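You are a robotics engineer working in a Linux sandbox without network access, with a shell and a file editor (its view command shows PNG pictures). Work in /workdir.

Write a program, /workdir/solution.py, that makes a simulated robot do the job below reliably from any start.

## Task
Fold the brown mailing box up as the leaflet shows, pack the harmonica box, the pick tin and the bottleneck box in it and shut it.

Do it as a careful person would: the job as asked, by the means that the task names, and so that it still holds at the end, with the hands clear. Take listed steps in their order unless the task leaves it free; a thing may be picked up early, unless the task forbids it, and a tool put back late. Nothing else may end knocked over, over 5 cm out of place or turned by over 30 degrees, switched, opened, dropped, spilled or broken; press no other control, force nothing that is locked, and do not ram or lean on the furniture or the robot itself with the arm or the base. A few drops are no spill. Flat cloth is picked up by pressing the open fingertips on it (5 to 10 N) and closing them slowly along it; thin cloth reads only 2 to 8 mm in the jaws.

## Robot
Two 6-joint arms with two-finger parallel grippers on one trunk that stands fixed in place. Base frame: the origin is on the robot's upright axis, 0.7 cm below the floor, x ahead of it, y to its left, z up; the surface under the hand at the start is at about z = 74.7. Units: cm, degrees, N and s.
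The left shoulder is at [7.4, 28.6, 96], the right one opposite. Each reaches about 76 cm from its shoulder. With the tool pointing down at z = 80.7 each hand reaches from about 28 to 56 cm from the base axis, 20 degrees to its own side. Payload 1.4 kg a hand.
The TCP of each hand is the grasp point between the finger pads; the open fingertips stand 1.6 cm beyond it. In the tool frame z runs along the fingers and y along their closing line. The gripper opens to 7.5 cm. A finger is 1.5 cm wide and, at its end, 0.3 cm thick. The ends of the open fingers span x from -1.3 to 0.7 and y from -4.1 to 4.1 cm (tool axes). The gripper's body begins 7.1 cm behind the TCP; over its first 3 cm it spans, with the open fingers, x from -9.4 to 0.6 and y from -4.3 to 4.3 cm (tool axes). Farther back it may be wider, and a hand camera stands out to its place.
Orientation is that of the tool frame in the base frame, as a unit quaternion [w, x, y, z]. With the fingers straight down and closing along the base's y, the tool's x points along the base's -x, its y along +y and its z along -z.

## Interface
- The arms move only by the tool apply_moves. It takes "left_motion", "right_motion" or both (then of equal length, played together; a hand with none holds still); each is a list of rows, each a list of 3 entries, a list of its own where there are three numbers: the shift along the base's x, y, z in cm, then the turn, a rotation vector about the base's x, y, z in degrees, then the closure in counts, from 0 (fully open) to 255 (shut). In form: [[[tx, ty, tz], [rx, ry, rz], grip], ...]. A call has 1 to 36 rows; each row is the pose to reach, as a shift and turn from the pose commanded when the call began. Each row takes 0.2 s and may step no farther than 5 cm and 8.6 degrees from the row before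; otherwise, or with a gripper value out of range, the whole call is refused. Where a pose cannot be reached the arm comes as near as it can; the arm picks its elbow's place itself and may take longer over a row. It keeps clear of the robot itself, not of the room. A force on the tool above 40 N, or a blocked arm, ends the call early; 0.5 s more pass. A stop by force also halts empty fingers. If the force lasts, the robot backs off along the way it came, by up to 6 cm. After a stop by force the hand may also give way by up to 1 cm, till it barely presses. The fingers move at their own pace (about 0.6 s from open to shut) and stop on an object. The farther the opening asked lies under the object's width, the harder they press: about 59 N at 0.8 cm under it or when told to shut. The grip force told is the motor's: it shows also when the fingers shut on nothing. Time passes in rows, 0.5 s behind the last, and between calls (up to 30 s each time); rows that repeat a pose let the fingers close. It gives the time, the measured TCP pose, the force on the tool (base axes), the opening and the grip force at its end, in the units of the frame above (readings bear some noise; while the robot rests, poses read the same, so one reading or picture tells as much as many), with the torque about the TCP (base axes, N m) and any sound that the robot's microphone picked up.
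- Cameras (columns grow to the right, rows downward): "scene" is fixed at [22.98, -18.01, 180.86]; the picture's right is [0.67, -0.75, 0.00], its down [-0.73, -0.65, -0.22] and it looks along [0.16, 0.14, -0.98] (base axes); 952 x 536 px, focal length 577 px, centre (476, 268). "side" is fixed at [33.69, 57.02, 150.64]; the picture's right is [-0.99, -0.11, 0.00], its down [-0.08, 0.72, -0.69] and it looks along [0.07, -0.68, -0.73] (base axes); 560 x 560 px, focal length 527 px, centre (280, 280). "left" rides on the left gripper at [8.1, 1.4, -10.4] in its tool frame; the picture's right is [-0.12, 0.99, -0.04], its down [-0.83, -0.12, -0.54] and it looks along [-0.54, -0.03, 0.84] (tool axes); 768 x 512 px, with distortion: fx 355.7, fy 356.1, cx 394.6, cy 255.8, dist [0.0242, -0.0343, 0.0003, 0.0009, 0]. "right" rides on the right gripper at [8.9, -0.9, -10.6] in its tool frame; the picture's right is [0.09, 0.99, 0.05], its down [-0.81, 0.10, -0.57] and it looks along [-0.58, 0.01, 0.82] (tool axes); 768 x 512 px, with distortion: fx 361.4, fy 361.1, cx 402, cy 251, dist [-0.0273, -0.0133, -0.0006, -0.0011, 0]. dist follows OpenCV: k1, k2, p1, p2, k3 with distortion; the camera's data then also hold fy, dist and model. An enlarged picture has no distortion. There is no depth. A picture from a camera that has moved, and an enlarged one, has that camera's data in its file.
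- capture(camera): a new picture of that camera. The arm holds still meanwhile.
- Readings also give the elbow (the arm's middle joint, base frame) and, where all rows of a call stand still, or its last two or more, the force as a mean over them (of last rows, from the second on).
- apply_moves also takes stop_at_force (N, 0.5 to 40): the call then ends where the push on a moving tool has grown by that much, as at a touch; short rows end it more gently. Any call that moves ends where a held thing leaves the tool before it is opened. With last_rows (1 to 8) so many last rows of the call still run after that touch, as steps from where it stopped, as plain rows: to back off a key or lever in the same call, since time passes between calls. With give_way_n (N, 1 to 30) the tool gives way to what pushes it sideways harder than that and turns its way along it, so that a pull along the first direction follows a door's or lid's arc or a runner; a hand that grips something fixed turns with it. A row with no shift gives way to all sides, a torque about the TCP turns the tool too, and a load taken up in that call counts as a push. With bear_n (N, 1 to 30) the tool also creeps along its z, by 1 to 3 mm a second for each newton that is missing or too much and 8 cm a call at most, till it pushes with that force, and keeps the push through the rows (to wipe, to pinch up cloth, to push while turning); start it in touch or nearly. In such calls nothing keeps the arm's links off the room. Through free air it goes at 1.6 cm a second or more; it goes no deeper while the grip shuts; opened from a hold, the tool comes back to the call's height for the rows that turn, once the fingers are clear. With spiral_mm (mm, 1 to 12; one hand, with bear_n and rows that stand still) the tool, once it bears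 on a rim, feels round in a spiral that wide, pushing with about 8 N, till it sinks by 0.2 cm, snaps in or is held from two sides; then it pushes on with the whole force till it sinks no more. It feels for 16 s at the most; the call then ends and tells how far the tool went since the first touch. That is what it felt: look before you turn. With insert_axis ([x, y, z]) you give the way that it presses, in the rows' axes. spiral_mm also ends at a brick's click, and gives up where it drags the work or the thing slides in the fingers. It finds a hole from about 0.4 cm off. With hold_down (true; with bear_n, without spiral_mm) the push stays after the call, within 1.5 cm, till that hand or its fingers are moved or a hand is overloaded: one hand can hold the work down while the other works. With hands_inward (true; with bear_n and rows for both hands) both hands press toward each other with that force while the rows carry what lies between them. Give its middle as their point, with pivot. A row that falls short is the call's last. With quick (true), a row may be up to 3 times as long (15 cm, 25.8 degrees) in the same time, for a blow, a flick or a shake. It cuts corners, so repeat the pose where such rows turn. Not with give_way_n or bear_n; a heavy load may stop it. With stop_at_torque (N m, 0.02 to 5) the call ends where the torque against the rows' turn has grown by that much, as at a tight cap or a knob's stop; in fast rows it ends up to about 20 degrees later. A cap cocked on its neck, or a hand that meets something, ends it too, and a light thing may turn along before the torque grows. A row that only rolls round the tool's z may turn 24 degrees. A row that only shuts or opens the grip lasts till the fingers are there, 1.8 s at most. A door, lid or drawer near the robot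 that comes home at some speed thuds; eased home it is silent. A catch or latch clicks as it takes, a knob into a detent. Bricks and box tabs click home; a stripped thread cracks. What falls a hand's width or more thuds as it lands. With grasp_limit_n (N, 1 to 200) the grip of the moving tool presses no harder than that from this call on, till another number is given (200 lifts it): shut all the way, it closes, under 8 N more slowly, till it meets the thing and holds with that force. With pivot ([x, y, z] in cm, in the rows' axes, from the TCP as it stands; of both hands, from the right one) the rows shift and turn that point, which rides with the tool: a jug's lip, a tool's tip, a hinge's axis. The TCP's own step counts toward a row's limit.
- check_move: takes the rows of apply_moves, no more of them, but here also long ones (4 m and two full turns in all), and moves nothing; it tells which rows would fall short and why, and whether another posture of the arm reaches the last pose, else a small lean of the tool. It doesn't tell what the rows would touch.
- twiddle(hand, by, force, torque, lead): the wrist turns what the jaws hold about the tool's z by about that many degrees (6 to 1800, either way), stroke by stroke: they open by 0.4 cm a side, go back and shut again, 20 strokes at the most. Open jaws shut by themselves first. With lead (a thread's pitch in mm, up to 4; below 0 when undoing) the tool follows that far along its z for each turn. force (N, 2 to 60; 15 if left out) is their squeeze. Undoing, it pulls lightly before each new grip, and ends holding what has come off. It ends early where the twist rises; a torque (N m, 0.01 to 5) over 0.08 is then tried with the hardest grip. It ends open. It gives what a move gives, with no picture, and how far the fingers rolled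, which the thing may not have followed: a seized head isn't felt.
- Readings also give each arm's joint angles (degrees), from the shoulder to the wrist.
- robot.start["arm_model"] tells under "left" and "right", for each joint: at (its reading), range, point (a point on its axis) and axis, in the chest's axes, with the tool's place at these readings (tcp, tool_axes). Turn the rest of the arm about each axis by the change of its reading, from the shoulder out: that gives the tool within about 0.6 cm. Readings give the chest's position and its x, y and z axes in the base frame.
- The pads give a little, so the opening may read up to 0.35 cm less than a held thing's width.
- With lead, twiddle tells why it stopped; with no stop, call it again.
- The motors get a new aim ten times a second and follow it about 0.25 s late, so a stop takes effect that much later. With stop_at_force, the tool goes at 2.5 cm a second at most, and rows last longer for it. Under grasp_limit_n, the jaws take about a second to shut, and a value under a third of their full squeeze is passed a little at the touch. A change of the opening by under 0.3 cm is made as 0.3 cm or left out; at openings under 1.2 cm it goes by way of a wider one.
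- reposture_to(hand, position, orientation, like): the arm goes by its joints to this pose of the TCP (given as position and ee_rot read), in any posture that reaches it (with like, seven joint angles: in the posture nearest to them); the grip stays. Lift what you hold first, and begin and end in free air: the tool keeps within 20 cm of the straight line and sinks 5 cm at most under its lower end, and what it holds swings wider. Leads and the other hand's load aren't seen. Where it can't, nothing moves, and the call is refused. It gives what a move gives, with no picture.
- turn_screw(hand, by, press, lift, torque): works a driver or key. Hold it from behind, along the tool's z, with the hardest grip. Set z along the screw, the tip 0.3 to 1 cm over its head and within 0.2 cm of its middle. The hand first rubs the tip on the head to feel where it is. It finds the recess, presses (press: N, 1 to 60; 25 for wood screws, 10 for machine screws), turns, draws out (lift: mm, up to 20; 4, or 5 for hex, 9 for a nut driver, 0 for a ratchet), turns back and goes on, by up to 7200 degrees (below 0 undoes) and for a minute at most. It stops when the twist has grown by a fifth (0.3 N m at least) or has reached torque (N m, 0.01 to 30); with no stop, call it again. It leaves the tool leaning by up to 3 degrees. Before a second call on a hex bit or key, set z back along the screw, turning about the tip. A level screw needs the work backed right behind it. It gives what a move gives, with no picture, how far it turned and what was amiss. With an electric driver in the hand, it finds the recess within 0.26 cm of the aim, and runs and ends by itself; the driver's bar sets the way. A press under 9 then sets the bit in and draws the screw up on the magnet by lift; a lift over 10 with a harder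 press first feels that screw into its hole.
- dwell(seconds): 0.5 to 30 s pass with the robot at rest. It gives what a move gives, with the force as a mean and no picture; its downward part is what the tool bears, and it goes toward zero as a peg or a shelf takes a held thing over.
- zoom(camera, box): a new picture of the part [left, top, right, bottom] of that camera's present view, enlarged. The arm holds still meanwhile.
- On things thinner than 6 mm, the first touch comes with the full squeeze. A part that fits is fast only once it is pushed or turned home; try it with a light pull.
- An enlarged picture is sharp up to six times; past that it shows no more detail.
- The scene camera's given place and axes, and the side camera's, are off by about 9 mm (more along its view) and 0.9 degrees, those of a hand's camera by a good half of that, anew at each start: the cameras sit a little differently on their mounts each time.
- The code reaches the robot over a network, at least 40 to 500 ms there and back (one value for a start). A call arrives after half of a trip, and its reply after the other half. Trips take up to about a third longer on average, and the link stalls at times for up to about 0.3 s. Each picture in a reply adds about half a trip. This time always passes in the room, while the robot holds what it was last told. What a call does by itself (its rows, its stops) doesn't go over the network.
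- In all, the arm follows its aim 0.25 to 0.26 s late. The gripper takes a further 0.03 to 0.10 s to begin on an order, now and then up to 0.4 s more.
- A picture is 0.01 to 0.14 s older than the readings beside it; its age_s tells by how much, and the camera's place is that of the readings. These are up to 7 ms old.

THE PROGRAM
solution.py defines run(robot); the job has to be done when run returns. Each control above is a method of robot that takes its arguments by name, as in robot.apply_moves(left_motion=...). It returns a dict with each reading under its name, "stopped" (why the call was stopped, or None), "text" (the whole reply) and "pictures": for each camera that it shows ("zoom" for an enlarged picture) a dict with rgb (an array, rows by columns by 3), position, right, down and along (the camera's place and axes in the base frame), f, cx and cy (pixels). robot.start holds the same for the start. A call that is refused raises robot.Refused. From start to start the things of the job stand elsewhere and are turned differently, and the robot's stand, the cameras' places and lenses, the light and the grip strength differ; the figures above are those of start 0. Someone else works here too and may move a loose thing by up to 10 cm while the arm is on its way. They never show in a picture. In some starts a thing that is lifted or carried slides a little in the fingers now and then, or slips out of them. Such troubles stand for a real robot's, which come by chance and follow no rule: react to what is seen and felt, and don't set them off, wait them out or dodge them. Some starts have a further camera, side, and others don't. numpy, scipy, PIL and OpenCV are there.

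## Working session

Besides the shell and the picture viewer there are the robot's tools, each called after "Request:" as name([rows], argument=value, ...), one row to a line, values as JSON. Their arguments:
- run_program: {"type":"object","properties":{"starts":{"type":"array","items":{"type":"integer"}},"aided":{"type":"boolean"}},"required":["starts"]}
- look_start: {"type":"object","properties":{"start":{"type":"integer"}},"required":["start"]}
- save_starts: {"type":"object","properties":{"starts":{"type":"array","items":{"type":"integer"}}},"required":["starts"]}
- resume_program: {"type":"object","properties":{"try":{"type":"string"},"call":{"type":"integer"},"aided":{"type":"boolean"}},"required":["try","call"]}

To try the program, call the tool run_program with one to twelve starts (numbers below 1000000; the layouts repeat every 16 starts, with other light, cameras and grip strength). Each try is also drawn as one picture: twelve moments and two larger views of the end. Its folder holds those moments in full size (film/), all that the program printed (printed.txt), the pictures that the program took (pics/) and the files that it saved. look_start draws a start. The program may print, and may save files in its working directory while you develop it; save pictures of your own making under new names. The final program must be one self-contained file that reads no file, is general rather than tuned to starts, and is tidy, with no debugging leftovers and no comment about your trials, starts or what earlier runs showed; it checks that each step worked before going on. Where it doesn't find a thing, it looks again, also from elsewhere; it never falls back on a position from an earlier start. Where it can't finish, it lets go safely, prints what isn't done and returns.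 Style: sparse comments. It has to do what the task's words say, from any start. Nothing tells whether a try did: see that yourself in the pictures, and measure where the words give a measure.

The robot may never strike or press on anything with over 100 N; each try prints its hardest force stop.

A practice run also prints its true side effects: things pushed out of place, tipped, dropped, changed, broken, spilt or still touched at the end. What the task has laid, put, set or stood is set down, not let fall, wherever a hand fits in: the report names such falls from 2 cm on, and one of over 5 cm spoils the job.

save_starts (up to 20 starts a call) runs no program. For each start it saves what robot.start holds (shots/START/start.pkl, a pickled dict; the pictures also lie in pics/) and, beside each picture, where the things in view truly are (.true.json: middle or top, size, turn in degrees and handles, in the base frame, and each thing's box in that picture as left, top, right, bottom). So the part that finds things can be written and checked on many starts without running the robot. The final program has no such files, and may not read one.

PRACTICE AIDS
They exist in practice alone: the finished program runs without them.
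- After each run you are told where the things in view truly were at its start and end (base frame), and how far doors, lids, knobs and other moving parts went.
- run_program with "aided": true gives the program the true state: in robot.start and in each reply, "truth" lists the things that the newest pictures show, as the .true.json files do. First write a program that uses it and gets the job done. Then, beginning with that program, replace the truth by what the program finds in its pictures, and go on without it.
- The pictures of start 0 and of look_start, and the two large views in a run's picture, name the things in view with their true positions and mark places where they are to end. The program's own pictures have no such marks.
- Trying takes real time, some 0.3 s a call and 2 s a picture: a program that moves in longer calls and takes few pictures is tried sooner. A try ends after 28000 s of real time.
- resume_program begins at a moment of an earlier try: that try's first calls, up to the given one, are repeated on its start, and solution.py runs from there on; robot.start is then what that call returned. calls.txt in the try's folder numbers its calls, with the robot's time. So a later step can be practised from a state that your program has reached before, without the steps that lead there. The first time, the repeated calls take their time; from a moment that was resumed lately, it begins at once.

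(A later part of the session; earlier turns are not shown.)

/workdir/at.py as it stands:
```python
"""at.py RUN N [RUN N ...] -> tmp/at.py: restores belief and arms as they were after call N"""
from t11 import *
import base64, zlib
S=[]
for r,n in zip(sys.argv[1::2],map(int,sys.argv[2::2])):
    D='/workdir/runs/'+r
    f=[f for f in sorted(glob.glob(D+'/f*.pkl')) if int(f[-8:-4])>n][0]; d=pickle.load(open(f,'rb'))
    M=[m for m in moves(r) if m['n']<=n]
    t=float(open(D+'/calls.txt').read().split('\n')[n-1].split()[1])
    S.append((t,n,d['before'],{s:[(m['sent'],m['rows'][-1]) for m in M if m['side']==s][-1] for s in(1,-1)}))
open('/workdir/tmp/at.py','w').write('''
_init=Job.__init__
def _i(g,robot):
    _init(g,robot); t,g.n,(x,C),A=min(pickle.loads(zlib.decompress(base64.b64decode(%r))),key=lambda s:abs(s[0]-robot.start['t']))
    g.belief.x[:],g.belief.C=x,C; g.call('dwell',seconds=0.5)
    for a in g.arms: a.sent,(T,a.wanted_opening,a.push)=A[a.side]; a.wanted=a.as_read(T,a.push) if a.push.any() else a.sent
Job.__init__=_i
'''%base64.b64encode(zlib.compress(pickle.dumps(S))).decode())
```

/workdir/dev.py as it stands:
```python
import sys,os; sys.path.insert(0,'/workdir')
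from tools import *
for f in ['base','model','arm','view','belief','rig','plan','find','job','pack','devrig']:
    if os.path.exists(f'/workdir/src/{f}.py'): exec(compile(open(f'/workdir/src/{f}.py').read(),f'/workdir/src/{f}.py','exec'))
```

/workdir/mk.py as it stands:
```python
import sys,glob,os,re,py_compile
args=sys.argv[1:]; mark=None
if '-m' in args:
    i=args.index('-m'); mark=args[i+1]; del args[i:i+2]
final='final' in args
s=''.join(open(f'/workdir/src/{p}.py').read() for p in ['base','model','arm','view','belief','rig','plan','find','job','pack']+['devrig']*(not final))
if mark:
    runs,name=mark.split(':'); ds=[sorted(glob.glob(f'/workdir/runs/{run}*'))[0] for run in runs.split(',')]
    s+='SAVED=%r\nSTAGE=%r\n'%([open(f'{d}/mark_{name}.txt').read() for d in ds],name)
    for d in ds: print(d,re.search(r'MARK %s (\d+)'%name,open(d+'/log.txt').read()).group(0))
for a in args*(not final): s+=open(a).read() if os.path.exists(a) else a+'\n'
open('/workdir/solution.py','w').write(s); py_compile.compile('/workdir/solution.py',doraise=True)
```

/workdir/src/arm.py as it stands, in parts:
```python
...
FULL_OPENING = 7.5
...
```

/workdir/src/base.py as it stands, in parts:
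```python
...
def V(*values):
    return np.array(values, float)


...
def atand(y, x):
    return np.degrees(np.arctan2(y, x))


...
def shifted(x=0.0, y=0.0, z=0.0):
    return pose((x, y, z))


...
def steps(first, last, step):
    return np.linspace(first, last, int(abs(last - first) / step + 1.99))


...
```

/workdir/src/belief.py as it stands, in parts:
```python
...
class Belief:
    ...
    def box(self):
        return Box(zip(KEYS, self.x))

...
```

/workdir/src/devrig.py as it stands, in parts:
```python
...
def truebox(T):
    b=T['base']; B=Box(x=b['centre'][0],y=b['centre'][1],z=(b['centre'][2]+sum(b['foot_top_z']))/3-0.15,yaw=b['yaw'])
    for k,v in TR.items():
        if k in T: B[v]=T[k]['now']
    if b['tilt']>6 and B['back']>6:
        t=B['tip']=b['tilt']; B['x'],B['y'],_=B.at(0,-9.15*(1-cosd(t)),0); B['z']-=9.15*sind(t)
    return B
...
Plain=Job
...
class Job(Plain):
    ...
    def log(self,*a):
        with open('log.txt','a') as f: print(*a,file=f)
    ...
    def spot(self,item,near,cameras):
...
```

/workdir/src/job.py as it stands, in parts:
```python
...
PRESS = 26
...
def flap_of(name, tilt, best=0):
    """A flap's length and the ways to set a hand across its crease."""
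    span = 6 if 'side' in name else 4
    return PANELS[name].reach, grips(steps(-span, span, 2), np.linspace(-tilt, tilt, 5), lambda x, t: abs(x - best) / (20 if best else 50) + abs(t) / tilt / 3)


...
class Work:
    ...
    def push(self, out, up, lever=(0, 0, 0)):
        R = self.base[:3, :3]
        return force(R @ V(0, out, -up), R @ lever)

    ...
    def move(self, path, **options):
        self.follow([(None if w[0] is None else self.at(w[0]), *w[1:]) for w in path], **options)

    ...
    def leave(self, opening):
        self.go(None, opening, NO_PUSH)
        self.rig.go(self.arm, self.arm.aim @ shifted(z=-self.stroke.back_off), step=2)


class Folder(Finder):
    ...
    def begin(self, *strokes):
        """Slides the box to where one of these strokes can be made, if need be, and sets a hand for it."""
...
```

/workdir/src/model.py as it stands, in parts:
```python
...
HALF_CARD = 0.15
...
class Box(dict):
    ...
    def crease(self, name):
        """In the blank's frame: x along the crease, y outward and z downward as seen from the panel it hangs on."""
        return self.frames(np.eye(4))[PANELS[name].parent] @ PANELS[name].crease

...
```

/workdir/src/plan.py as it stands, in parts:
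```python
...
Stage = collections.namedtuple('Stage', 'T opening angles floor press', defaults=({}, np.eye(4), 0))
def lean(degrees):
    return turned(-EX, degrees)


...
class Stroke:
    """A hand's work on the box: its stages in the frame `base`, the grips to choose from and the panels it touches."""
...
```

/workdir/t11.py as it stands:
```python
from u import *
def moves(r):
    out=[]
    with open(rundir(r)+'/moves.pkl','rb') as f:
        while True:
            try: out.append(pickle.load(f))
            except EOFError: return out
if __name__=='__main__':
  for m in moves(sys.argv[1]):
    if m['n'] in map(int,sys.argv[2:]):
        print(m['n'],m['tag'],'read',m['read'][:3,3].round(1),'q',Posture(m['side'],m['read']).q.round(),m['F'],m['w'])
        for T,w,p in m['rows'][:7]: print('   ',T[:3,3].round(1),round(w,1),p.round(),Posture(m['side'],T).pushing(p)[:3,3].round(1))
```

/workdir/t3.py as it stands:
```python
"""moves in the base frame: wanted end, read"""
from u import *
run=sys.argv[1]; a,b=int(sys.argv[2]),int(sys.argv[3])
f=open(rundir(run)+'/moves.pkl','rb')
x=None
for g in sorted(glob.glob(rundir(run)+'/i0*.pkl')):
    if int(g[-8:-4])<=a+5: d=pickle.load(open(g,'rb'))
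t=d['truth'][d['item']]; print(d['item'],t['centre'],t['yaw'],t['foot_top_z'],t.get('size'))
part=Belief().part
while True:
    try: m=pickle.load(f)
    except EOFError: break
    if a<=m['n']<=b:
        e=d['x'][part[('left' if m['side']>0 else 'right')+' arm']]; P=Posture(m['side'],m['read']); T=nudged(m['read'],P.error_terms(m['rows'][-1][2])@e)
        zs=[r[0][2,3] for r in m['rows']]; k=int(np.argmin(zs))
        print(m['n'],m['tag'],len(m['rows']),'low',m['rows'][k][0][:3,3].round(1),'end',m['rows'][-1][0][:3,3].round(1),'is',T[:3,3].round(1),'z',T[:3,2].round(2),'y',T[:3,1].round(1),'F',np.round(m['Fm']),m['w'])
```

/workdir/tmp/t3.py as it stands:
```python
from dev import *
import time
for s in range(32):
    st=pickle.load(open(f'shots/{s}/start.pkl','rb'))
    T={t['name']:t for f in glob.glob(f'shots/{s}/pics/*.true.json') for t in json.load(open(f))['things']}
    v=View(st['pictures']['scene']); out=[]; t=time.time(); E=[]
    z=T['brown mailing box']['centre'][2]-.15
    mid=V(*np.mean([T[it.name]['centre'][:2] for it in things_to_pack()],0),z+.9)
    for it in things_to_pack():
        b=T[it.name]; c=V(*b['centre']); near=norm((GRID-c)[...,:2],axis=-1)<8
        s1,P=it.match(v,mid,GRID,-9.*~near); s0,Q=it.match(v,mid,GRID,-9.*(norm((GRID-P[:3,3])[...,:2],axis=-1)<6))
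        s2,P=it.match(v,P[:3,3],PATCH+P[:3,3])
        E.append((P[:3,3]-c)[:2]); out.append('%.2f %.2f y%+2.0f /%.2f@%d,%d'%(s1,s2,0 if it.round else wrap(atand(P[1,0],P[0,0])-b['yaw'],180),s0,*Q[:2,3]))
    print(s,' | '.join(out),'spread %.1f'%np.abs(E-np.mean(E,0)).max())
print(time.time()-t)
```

View /workdir/tmp/v.png

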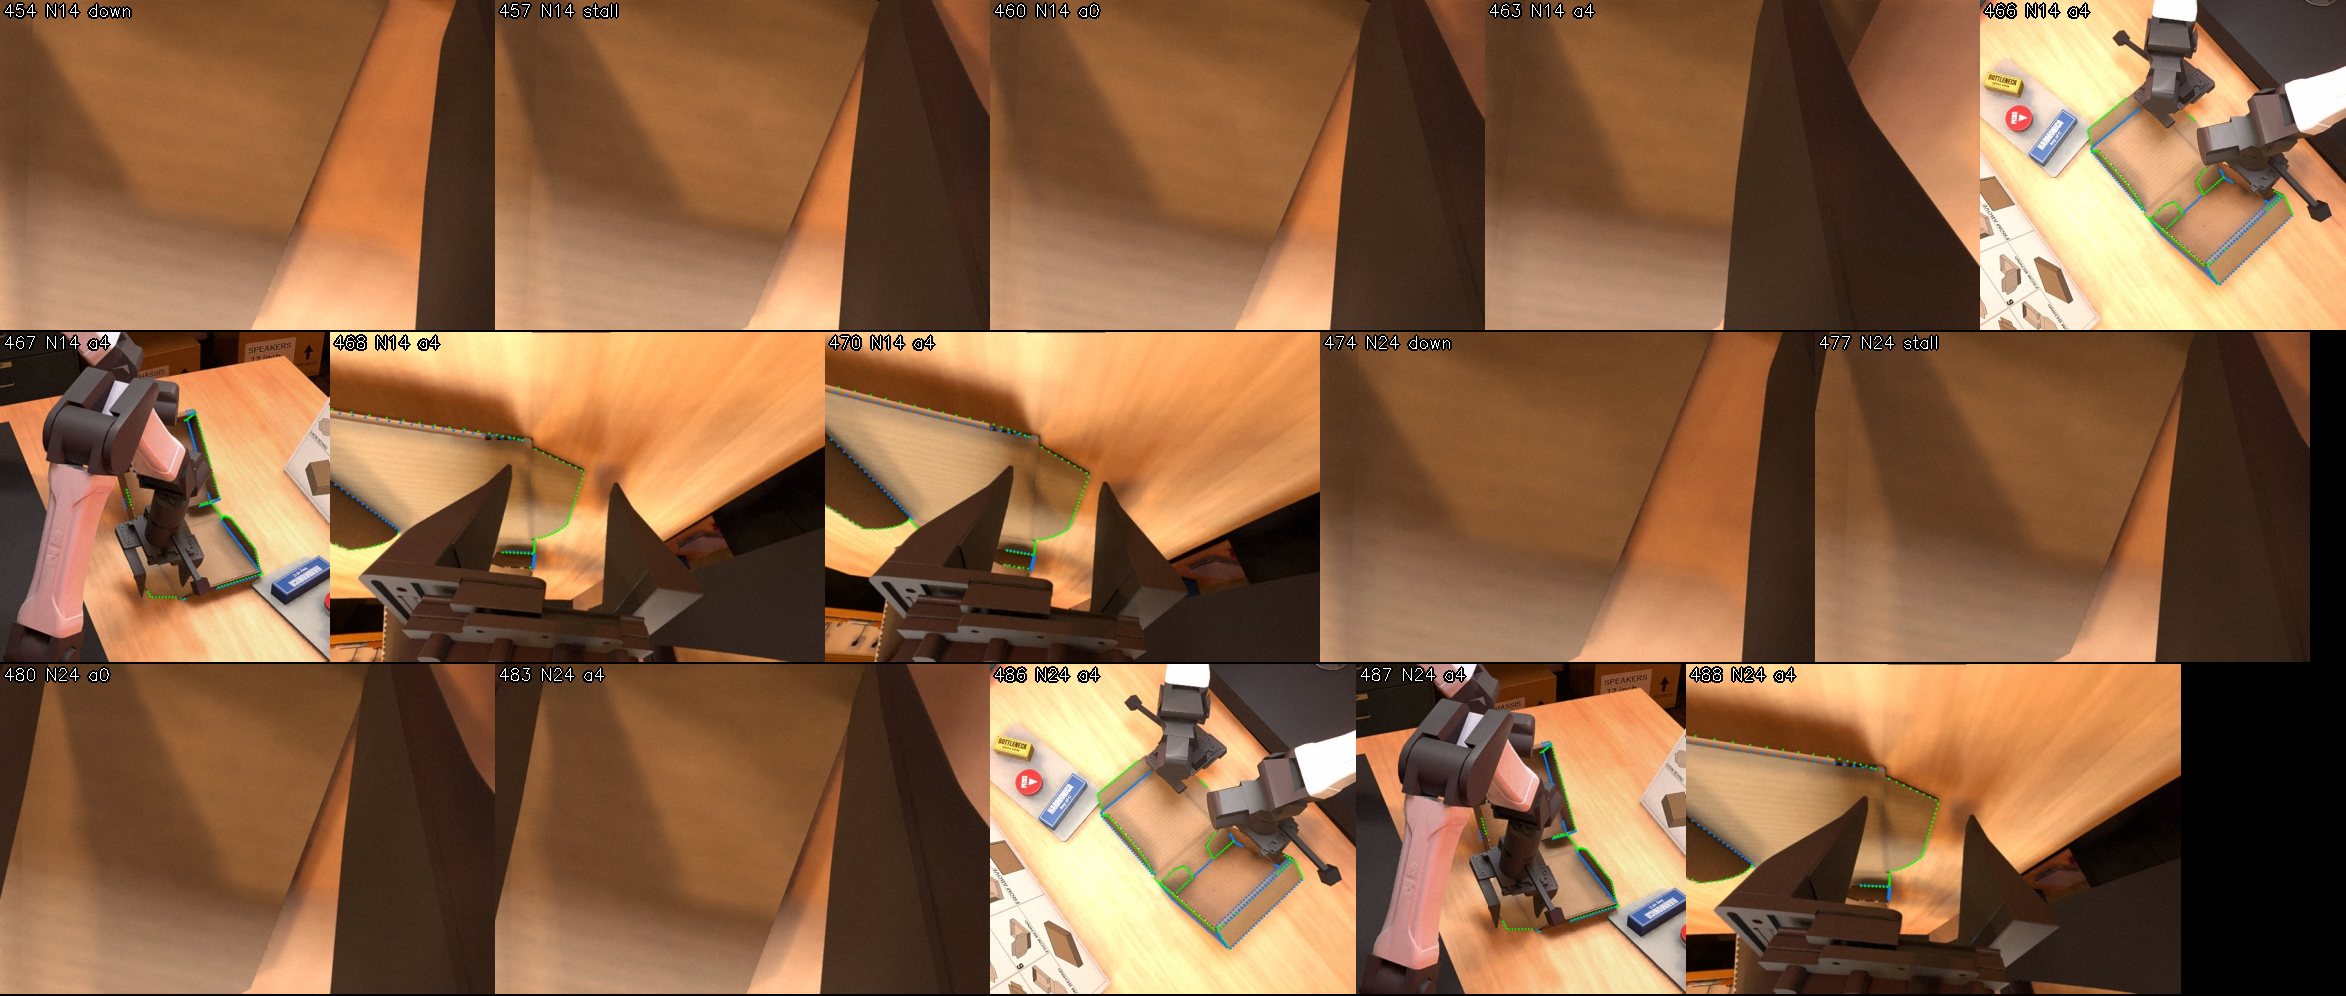

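```bash
cd /workdir && cat > exp/e22.py <<'E'
def trial(self,name,squeeze=14,inward=0,lever0=0,tilts=15,lean0=-3,top=5,press=26,off=0.4):
    def rolled(angle, width):
        return spot(reach - width, 0.3, angle) @ shifted(y=width / 2 - angle / 120)
    def pinning(lever, angle=0, k=1):
        return work.push(-inward*k, -press, -lever * lean(angle)[:3, 1])
    def shot():
        T=work.now
        return '| th%.1f pin%+.2f out%+.2f dz%+.2f'%(truebox(self.truth)[name],(T@V(0,-work.arm.opening/2,0,1))[1],(T@V(0,work.arm.opening/2,0,1))[1]-reach,T[2,1]*work.arm.opening)
    reach, ways = flap_of(name, tilts)
    astride = Stage(spot(reach / 2 - off, HALF_CARD, lean0), reach + 2.2, press=PRESS)
    work = self.begin(Stroke(self.box.crease(name), [astride, Stage(rolled(32, 6), 6, {name: 38}, press=PRESS)], ways, [name], 1.6))
    out=['N%d in%d l%.1f tilt%d lean%d'%(squeeze,inward,lever0,atand(work.grip[0,2],work.grip[2,2]),lean0)]
    work.move([(astride.T,), (None, None, pinning(lever0,k=0))], step=1); out+=[shot()]
    work.move([(None, reach + 2.2 - 2.25*u, pinning(lever0+(2.5-lever0)*u,k=u)) for u in steps(0.2, 1, 0.16)], rest=1, grasp_limit_n=squeeze); out+=[shot()]
    width = work.arm.opening
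    here = shifted(*(work.now - rolled(0, width))[:2, 3])
    work.move([(here @ rolled(a, width), reach - 1, pinning(width / 2, a)) for a in steps(0,top,2.5)]); out+=[shot()]
    self.log(*out)
    work.leave(FULL_OPENING)
def fw(g):
    for a in ((17,0,0),(20,0,0),(20,0,1.2),(20,5,0),(20,5,1.2),(24,6,0),(24,6,1.2),(28,10,0),(14,5,0),(14,0,1.2),(17,4,0.6)): trial(g,'wing+',*a)
Plain.fold_wings=fw
Plain.clear_hands=lambda g:0
E
python3 mk.py -m 085_start8:fold_back "UNTIL='fold_wings'" tmp/at.py exp/e22.py
```

```text
/workdir/runs/085_start8 MARK fold_back 290
```

Request:
resume_program(try="085_start8", call=446, aided=true)

```text
start 8: the program ran to its end; ended at 1098 s after 96 calls; force stops 0; side effects: wj box right side is still touched; picture: runs/087_start8/film.png
truly, at the start (base frame, cm): brown mailing box middle [30.0, 8.8, 73.8], turned 169.0 degrees; harmonica box middle [55.1, -11.5, 75.9], turned -164.0 degrees; brown mailing box inside top [30.0, 8.6, 73.9], turned 169.0 degrees; pick tin middle [58.2, -19.2, 75.6], turned -130.0 degrees; bottleneck box middle [56.3, -27.4, 76.2], turned 127.0 degrees; brown mailing box left lid wing middle [35.6, -16.0, 73.8], turned to 0.0 degrees (shut 90.0, open 0.0); brown mailing box lid middle [25.7, -13.7, 73.8], turned to 0.0 degrees (shut 90.0, open 0.0); brown mailing box lid flap middle [23.6, -24.2, 73.8], turned to 0.0 degrees (shut 90.0, open 0.0); brown mailing box left back ear middle [38.8, -4.8, 73.8], turned to 0.0 degrees (shut 90.0, open 0.0); brown mailing box right side middle [19.0, 10.9, 73.8], turned to 0.0 degrees (shut 90.0, open 0.0); brown mailing box back wall middle [27.8, -2.7, 73.8], turned to -0.0 degrees (shut 90.0, open 0.0); brown mailing box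 front wall middle [32.2, 20.3, 73.8], turned to -0.0 degrees (shut 90.0, open 0.0); brown mailing box right back ear middle [16.8, -0.5, 73.8], turned to 0.0 degrees (shut 90.0, open 0.0); brown mailing box right lid wing middle [15.6, -12.1, 73.8], turned to 0.0 degrees (shut 90.0, open 0.0); brown mailing box left side middle [41.0, 6.7, 73.8], turned to 0.0 degrees (shut 90.0, open 0.0); brown mailing box right front ear middle [21.2, 22.5, 73.8], turned to -0.0 degrees (shut 90.0, open 0.0)
truly, at the end (base frame, cm): brown mailing box middle [41.4, 22.9, 80.4], turned -178.0 degrees; harmonica box middle [55.1, -11.5, 75.9], turned -164.0 degrees; brown mailing box inside top [41.4, 22.7, 80.4], turned -178.0 degrees; pick tin middle [58.2, -19.2, 75.6], turned -130.0 degrees; bottleneck box middle [56.3, -27.4, 76.2], turned 127.0 degrees; brown mailing box right side middle [32.8, 20.7, 82.2], turned to 88.6 degrees (shut 90.0, open 0.0); brown mailing box right lid wing middle [32.1, 2.1, 73.8], turned to 1.1 degrees (shut 90.0, open 0.0); brown mailing box inner wall middle [41.2, 26.8, 88.4], turned to 98.9 degrees (shut 90.0, open 0.0); brown mailing box front wall middle [41.2, 27.4, 88.8], turned to 89.5 degrees (shut 90.0, open 0.0); brown mailing box wall top middle [41.3, 25.3, 90.4], turned to 80.2 degrees (shut 90.0, open 0.0); brown mailing box lid flap middle [42.7, -6.9, 75.5], turned to 55.2 degrees (shut 90.0, open 0.0); brown mailing box lid middle [42.2, 2.9, 73.8], turned to -0.1 degrees (shut 90.0, open 0.0); brown mailing box right back ear middle [35.9, 14.7, 75.8], turned to 88.8 degrees (shut 90.0, open 0.0); brown mailing box back wall middle [41.8, 14.1, 73.8], turned to 46.4 degrees (shut 90.0, open 0.0); brown mailing box left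 side middle [50.2, 21.5, 82.2], turned to 88.7 degrees (shut 90.0, open 0.0); brown mailing box left back ear middle [47.6, 15.2, 75.8], turned to 89.3 degrees (shut 90.0, open 0.0)
truly, parts that move: brown mailing box left lid wing turns from 90 (shut) to 0 (open) degrees: 0 at the start, 0 to 96.7 on the way, 96.7 at the end; brown mailing box lid turns from 90 (shut) to 0 (open) degrees: 0 at the start, -0.4 to 0 on the way, -0.1 at the end; brown mailing box lid flap turns from 90 (shut) to 0 (open) degrees: 0 at the start, 0 to 55.2 on the way, 55.2 at the end; brown mailing box left back ear turns from 90 (shut) to 0 (open) degrees: 0 at the start, 0 to 89.3 on the way, 89.3 at the end; brown mailing box right side turns from 90 (shut) to 0 (open) degrees: 0 at the start, 0 to 88.9 on the way, 88.6 at the end; brown mailing box back wall turns from 90 (shut) to 0 (open) degrees: -0 at the start, -0 to 47.7 on the way, 46.4 at the end; brown mailing box front wall turns from 90 (shut) to 0 (open) degrees: -0 at the start, -0 to 89.5 on the way, 89.5 at the end; brown mailing box right back ear turns from 90 (shut) to 0 (open) degrees: 0 at the start, 0 to 88.8 on the way, 88.8 at the end
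```

```bash
cd /workdir && ./lg 087 170
```

```text
runs/087_start8
cameras scene side
N17 in0 l0.0 tilt-14 lean-3 | th0.4 pin-1.16 out+1.04 dz+0.20 | th0.4 pin-0.41 out+0.27 dz+0.16 | th1.1 pin-0.37 out-0.75 dz-0.24
N20 in0 l0.0 tilt-14 lean-3 | th1.1 pin-1.07 out+1.22 dz+0.22 | th1.0 pin-0.41 out+0.18 dz+0.16 | th7.8 pin-0.42 out+0.05 dz-0.33
N20 in0 l1.2 tilt-14 lean-3 | th1.2 pin-0.92 out+1.24 dz+0.18 | th1.2 pin-0.21 out+0.15 dz+0.16 | th7.8 pin+0.21 out+0.07 dz-0.31
N20 in5 l0.0 tilt-14 lean-3 | th1.5 pin-1.24 out+0.95 dz+0.23 | th1.4 pin-0.37 out-0.03 dz+0.18 | th8.9 pin-0.16 out-0.27 dz-0.33
N20 in5 l1.2 tilt-14 lean-3 | th1.5 pin-0.93 out+1.26 dz+0.19 | th1.4 pin-0.40 out-0.16 dz+0.20 | th8.8 pin-0.45 out-0.28 dz-0.32
N24 in6 l0.0 tilt-14 lean-3 | th1.1 pin-1.31 out+0.95 dz+0.21 | th1.1 pin-0.50 out-0.22 dz+0.21 | th8.8 pin-0.14 out-0.28 dz-0.35
N24 in6 l1.2 tilt-14 lean-3 | th1.4 pin-0.98 out+1.12 dz+0.18 | th1.4 pin-0.35 out-0.08 dz+0.19 | th8.3 pin-0.15 out-0.32 dz-0.28
N28 in10 l0.0 tilt-14 lean-3 | th1.4 pin-1.05 out+1.04 dz+0.24 | th1.4 pin-0.49 out-0.28 dz+0.21 | th8.6 pin-0.26 out-0.77 dz-0.26
N14 in5 l0.0 tilt-14 lean-3 | th0.4 pin-1.07 out+1.09 dz+0.21 | th0.4 pin-0.67 out-0.09 dz+0.20 | th7.2 pin-0.81 out-0.64 dz-0.29
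N14 in0 l1.2 tilt-14 lean-3 | th1.3 pin-0.95 out+1.40 dz+0.17 | th1.3 pin-0.12 out+0.05 dz+0.17 | th7.6 pin-0.30 out-0.25 dz-0.30
N17 in4 l0.6 tilt-14 lean-3 | th1.2 pin-0.98 out+1.08 dz+0.17 | th1.2 pin-0.58 out-0.25 dz+0.20 | th8.2 pin-0.74 out-0.57 dz-0.30
```

```bash
cd /workdir && ./lg 085_start13 150 'MARK fold_wings' | grep -v '^\[[0-9]*\] [a-z ]*: $' | head -24; ./lg 085_start9 150 'MARK fold_wings' | grep -v '^\[[0-9]*\] [a-z ]*: $' | head -36
```

```text
runs/085_start13
   [407] spot harm sc [ 72.8 -11.3  75.7] err [0.2 0.8 0.2] +2 
   [408] spot pick sc [ 74.1 -19.   75.7] err [0.1 0.9 0.2]  
   [409] spot bott sc [ 74.2 -27.3  75.7] err [0.2 0.9 0.2] +2 
   [412] spot bott ri+sc [ 73.2 -27.   75.7] err [-0.8  1.2  0.2] +2 
   [421] spot bott sc+ri [ 69.  -27.2  75.7] err [-0.9  1.1  0.2] +3 
   [424] spot bott ri+sc [ 69.4 -27.3  75.7] err [-0.5  1.   0.2] +3 
[433] pack bott: B=38
   [443] spot bott sc+ri [41.1  8.9 75.1] err [-0.   0.5  0.1] +1 
   [446] spot pick ri+sc [ 73.7 -19.   75.7] err [-0.3  0.9  0.2]  
   [455] spot pick sc+ri [ 73.2 -15.2  75.7] err [-0.4  1.2  0.2]  
   [458] spot harm ri+sc [ 72.3 -10.8  75.7] err [-0.4  1.1  0.2] -0 
   [467] spot harm sc+ri [ 72.  -12.4  75.7] err [-0.3  0.6  0.2] -1 
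   [470] spot harm ri+sc [ 72.  -12.1  75.7] err [-0.3  0.9  0.2] -1 
   [479] spot harm sc+ri [ 71.6 -14.7  75.7] err [-0.3  0.7  0.2] -0 
   [482] spot harm ri+sc [ 71.1 -14.8  75.7] err [-0.8  0.6  0.2] -0 
[491] pack harm: box 42.6 6.8 173 B=32 W+=92(86)
[498] pack harm: BE+=86 W+=92(86)
   [500] spot harm sc+ri [46.7  2.7 75.1] err [3.8 0.3 0.1] -1 
   [504] spot harm le+sc [43.1  2.9 75.1] err [0.2 0.5 0.1] +1 
   MISHAP pack harm the harmonica box has moved
   [511] spot harm le+sc [42.9  3.1 75.1] err [-0.   0.7  0.1] -1 
   [529] spot harm sc+le [42.   3.6 75.1] err [0.4 0.3 0.1] +2 
   [533] spot pick ri+sc [ 73.6 -18.3  75.7] err [-0.4  0.8  0.2]  
runs/085_start9
   [412] spot harm sc [67.5 13.  76. ] err [-0.2 -0.6  0.2] -1 
   [413] spot pick sc [67.6  7.  76. ] err [-0.3 -0.5  0.2]  
   [414] spot bott sc [64.9 -1.  76. ] err [-0.3 -0.4  0.2] +1 
   [417] spot bott ri+sc [64.4 -1.  76. ] err [-0.8 -0.4  0.2] -2 
   [426] spot bott sc+ri [59.3 -3.4 76. ] err [-0.8 -0.6  1.1] +2 TILT13
   [430] spot bott le+sc [59.8 -3.1 76. ] err [-0.3 -0.3  1.1] -1 TILT13
[438] pack bott: box 42.8 6.5 172 B=30
   [447] spot bott sc+le [45.6  9.1 75.4] err [-0.5 -0.2  0.2] -1 
   [450] spot harm le+sc [67.5 13.1 76. ] err [-0.2 -0.5  0.2] -1 
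   [457] spot harm sc+le LOST
   [460] spot harm sc+le [66.4 16.3 76. ] err [-0.2 -0.7  0.2] -3 
   [463] spot harm le+sc LOST
   [464] spot harm sc LOST
   [467] spot harm sc+le [66.4 16.3 76. ] err [-0.2 -0.7  0.2] -1 
   MISHAP draw the harmonica box has moved
[471] draw: FL=55(49)
   [474] spot harm le+sc LOST
   [475] spot harm sc LOST
   [478] spot harm sc+le [66.3 16.2 76. ] err [-0.3 -0.8  0.2] -1 
   MISHAP draw the harmonica box has moved
[482] draw: FL=55(48)
   [485] spot harm le+sc LOST
   [486] spot harm sc LOST
   [489] spot harm sc+le [66.6 16.7 76. ] err [-0.  -0.3  0.2] -1 
   MISHAP draw the harmonica box has moved
[493] draw: FL=55(48)
   [496] spot harm le+sc LOST
   [497] spot harm sc LOST
   [500] spot harm sc+le [66.4 16.3 76. ] err [-0.2 -0.7  0.2] -1 
   MISHAP draw the harmonica box has moved
[504] draw: FL=55(47)
   [507] spot harm le+sc LOST
   [508] spot harm sc LOST
   [511] spot harm sc+le [66.4 16.3 76. ] err [-0.2 -0.7  0.2] -1 
   MISHAP draw the harmonica box has moved
```

```bash
cd /workdir && ./py t3.py 085_start13 455 501 | cut -c1-170; python3 tools.py -r 085_start9 -n '449<n<468' -c 6 -H 300; cp tmp/v.png tmp/v1.png; python3 tools.py -r 085_start13 -n 'n in (457,466,467,481,489,490,491,499,500,503)' -c 5 -H 300; python3 -c "
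import cv2,numpy as np
a,b=cv2.imread('tmp/v1.png'),cv2.imread('tmp/v.png'); w=max(a.shape[1],b.shape[1]); cv2.imwrite('tmp/v.png',np.vstack([np.pad(i,((0,0),(0,w-i.shape[1]),(0,0))) for i in(a,b)]))"
```

```text
harmonica box [72.7, -11.9, 76.9] 167.0 [75.5, 78.2] [11.1, 3.5, 2.6]
456 draw 3 low [ 70.8 -13.6  85. ] end [69.  -7.6 85.2] is [69.  -7.7 85.1] z [ 0.75  0.22 -0.63] y [0.6 0.  0.8] F [-8. -3.  1.] 0.0
459 draw 2 low [70.8 -6.4 80.8] end [70.8 -6.4 80.8] is [70.6 -6.5 80.7] z [ 0.74  0.22 -0.63] y [0.6 0.  0.8] F [-10.  -2.   3.] 0.0
460 draw 1 low [70.9 -6.3 80.8] end [70.9 -6.3 80.8] is [71.  -6.4 81. ] z [ 0.75  0.23 -0.63] y [0.6 0.  0.8] F [-4. -1.  0.] 0.0
461 draw 1 low [70.7 -6.3 80.6] end [70.7 -6.3 80.6] is [70.7 -6.4 80.6] z [ 0.74  0.23 -0.63] y [0.6 0.  0.8] F [1. 0. 0.] 0.0
462 draw 5 low [70.8 -6.4 77.3] end [70.8 -6.4 77.3] is [70.7 -6.5 77.5] z [ 0.74  0.23 -0.63] y [0.6 0.  0.8] F [-8. -3.  4.] 0.0
463 draw 6 low [70.8 -6.4 77.3] end [70.8 -6.4 77.3] is [70.7 -6.5 77.4] z [ 0.74  0.23 -0.63] y [0.6 0.  0.8] F [-2. -1.  1.] 0.0
464 draw 14 low [ 68.1 -14.   77.3] end [ 68.1 -14.   77.3] is [ 68.6 -13.3  78. ] z [ 0.76  0.24 -0.6 ] y [0.6 0.  0.8] F [ 5.  2. -1.] 0.0
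465 draw 7 low [ 68.1 -14.   77.3] end [ 68.1 -14.   85.3] is [ 67.8 -13.5  84.5] z [ 0.74  0.23 -0.64] y [0.7 0.  0.8] F [-6. -2.  0.] 0.0
468 draw 2 low [ 68.2 -11.5  85.3] end [68.1 -9.1 85.4] is [68.1 -9.2 85.9] z [ 0.68  0.22 -0.69] y [0.7 0.  0.7] F [ 2.  1. -0.] 0.0
471 draw 2 low [70.1 -8.2 80.8] end [70.1 -8.2 80.8] is [69.9 -8.4 80.8] z [ 0.67  0.22 -0.71] y [0.7 0.  0.7] F [-10.  -3.   2.] 0.0
472 draw 1 low [70.2 -8.  80.8] end [70.2 -8.  80.8] is [70.3 -8.2 81. ] z [ 0.68  0.22 -0.7 ] y [0.7 0.  0.7] F [-10.  -3.   2.] 0.0
473 draw 1 low [70.1 -8.  80.6] end [70.1 -8.  80.6] is [70.3 -8.3 80.9] z [ 0.68  0.22 -0.7 ] y [0.7 0.  0.7] F [-6. -1.  1.] 0.0
474 draw 5 low [70.1 -8.2 77.3] end [70.1 -8.2 77.3] is [70.1 -8.1 77.6] z [ 0.68  0.22 -0.7 ] y [0.7 0.  0.7] F [4. 1. 1.] 0.0
475 draw 6 low [70.1 -8.2 77.3] end [70.1 -8.2 77.3] is [70.1 -8.2 77.7] z [ 0.68  0.22 -0.7 ] y [0.7 0.  0.7] F [-0. -0.  1.] 0.0
476 draw 14 low [ 67.3 -15.7  77.3] end [ 67.3 -15.7  77.3] is [ 67.4 -14.6  77.7] z [ 0.68  0.25 -0.69] y [0.7 0.  0.7] F [ 4.  1. -1.] 0.0
477 draw 7 low [ 67.3 -15.7  77.3] end [ 67.3 -15.7  85.3] is [ 67.1 -15.5  84.7] z [ 0.67  0.22 -0.71] y [0.7 0.  0.7] F [ 6.  0. -2.] 0.0
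480 pack harm 32 low [ 68.2 -16.3  86.2] end [ 68.2 -16.3  86.2] is [ 68.3 -16.3  86.6] z [ 0.7   0.32 -0.64] y [-0.4  0.9 -0. ] F [ 8.  1. -1.] 6.6
483 pack harm 3 low [ 69.8 -15.4  80.3] end [ 69.8 -15.4  80.3] is [ 69.5 -15.6  80.2] z [ 0.69  0.32 -0.65] y [-0.4  0.9  0. ] F [-4. -2.  0.] 6.6
484 pack harm 1 low [ 70.1 -15.2  80.3] end [ 70.1 -15.2  80.3] is [ 70.  -15.4  80.5] z [ 0.7   0.32 -0.64] y [-0.4  0.9 -0. ] F [-11.  -2.   2.] 6.6
485 pack harm 1 low [ 69.8 -15.2  80.1] end [ 69.8 -15.2  80.1] is [ 69.8 -15.4  80.1] z [ 0.69  0.32 -0.64] y [-0.4  0.9 -0. ] F [2. 0. 1.] 6.6
486 pack harm 4 low [ 69.8 -15.4  76.8] end [ 69.8 -15.4  76.8] is [ 69.7 -15.4  76.9] z [ 0.69  0.32 -0.64] y [-0.4  0.9 -0. ] F [-10.  -2.   2.] 6.6
487 pack harm 6 low [ 69.8 -15.4  76.8] end [ 69.8 -15.4  76.8] is [ 69.8 -15.5  76.9] z [ 0.7   0.32 -0.64] y [-0.4  0.9 -0. ] F [-2. -0.  0.] 3.43
488 pack harm 5 low [ 69.8 -15.4  78.3] end [ 69.8 -15.4  84.3] is [ 69.2 -15.6  82.6] z [ 0.67  0.31 -0.67] y [-0.4  0.9  0. ] F [-3. -1. -4.] 3.43
489 pack harm 15 low [42.   1.7 83.7] end [42.   1.7 83.7] is [41.8  1.6 83. ] z [ 0.75 -0.01 -0.66] y [-0.  1. -0.] F [ 4.  4. -2.] 3.43
492 pack harm 1 low [40.6  3.3 83.7] end [40.6  3.3 83.7] is [40.3  3.3 83.3] z [ 0.76 -0.07 -0.65] y [ 0.1  1.  -0. ] F [-0. -3. -3.] 3.43
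493 pack harm 1 low [41.   3.3 84. ] end [41.   3.3 84. ] is [40.6  3.3 83.6] z [ 0.75 -0.08 -0.65] y [ 0.1  1.  -0. ] F [-2. -3. -1.] 3.43
494 pack harm 10 low [40.6  3.3 76.2] end [40.6  3.3 76.2] is [40.5  3.2 76.7] z [ 0.76 -0.08 -0.65] y [ 0.1  1.  -0. ] F [-3. -2.  8.] 3.43
495 pack harm 3 low [40.6  3.3 76.2] end [40.6  3.3 76.2] is [40.6  3.4 76.9] z [ 0.76 -0.08 -0.64] y [0.1 1.  0. ] F [-1. -2.  1.] 4.73
496 pack harm 5 low [40.6  3.3 77.7] end [40.6  3.3 83.7] is [40.5  3.3 83. ] z [ 0.76 -0.08 -0.65] y [ 0.1  1.  -0. ] F [-1. -3. -0.] 4.73
501 pack harm 24 low [40.8  3.5 87.3] end [ 17. -54.  99.] is [ 16.9 -54.   98.8] z [-0.01  0.   -1.  ] y [ 0.8  0.6 -0. ] F [-2.  4. -4.] 4.73
/workdir/runs/085_start9 10
/workdir/runs/085_start13 9
```

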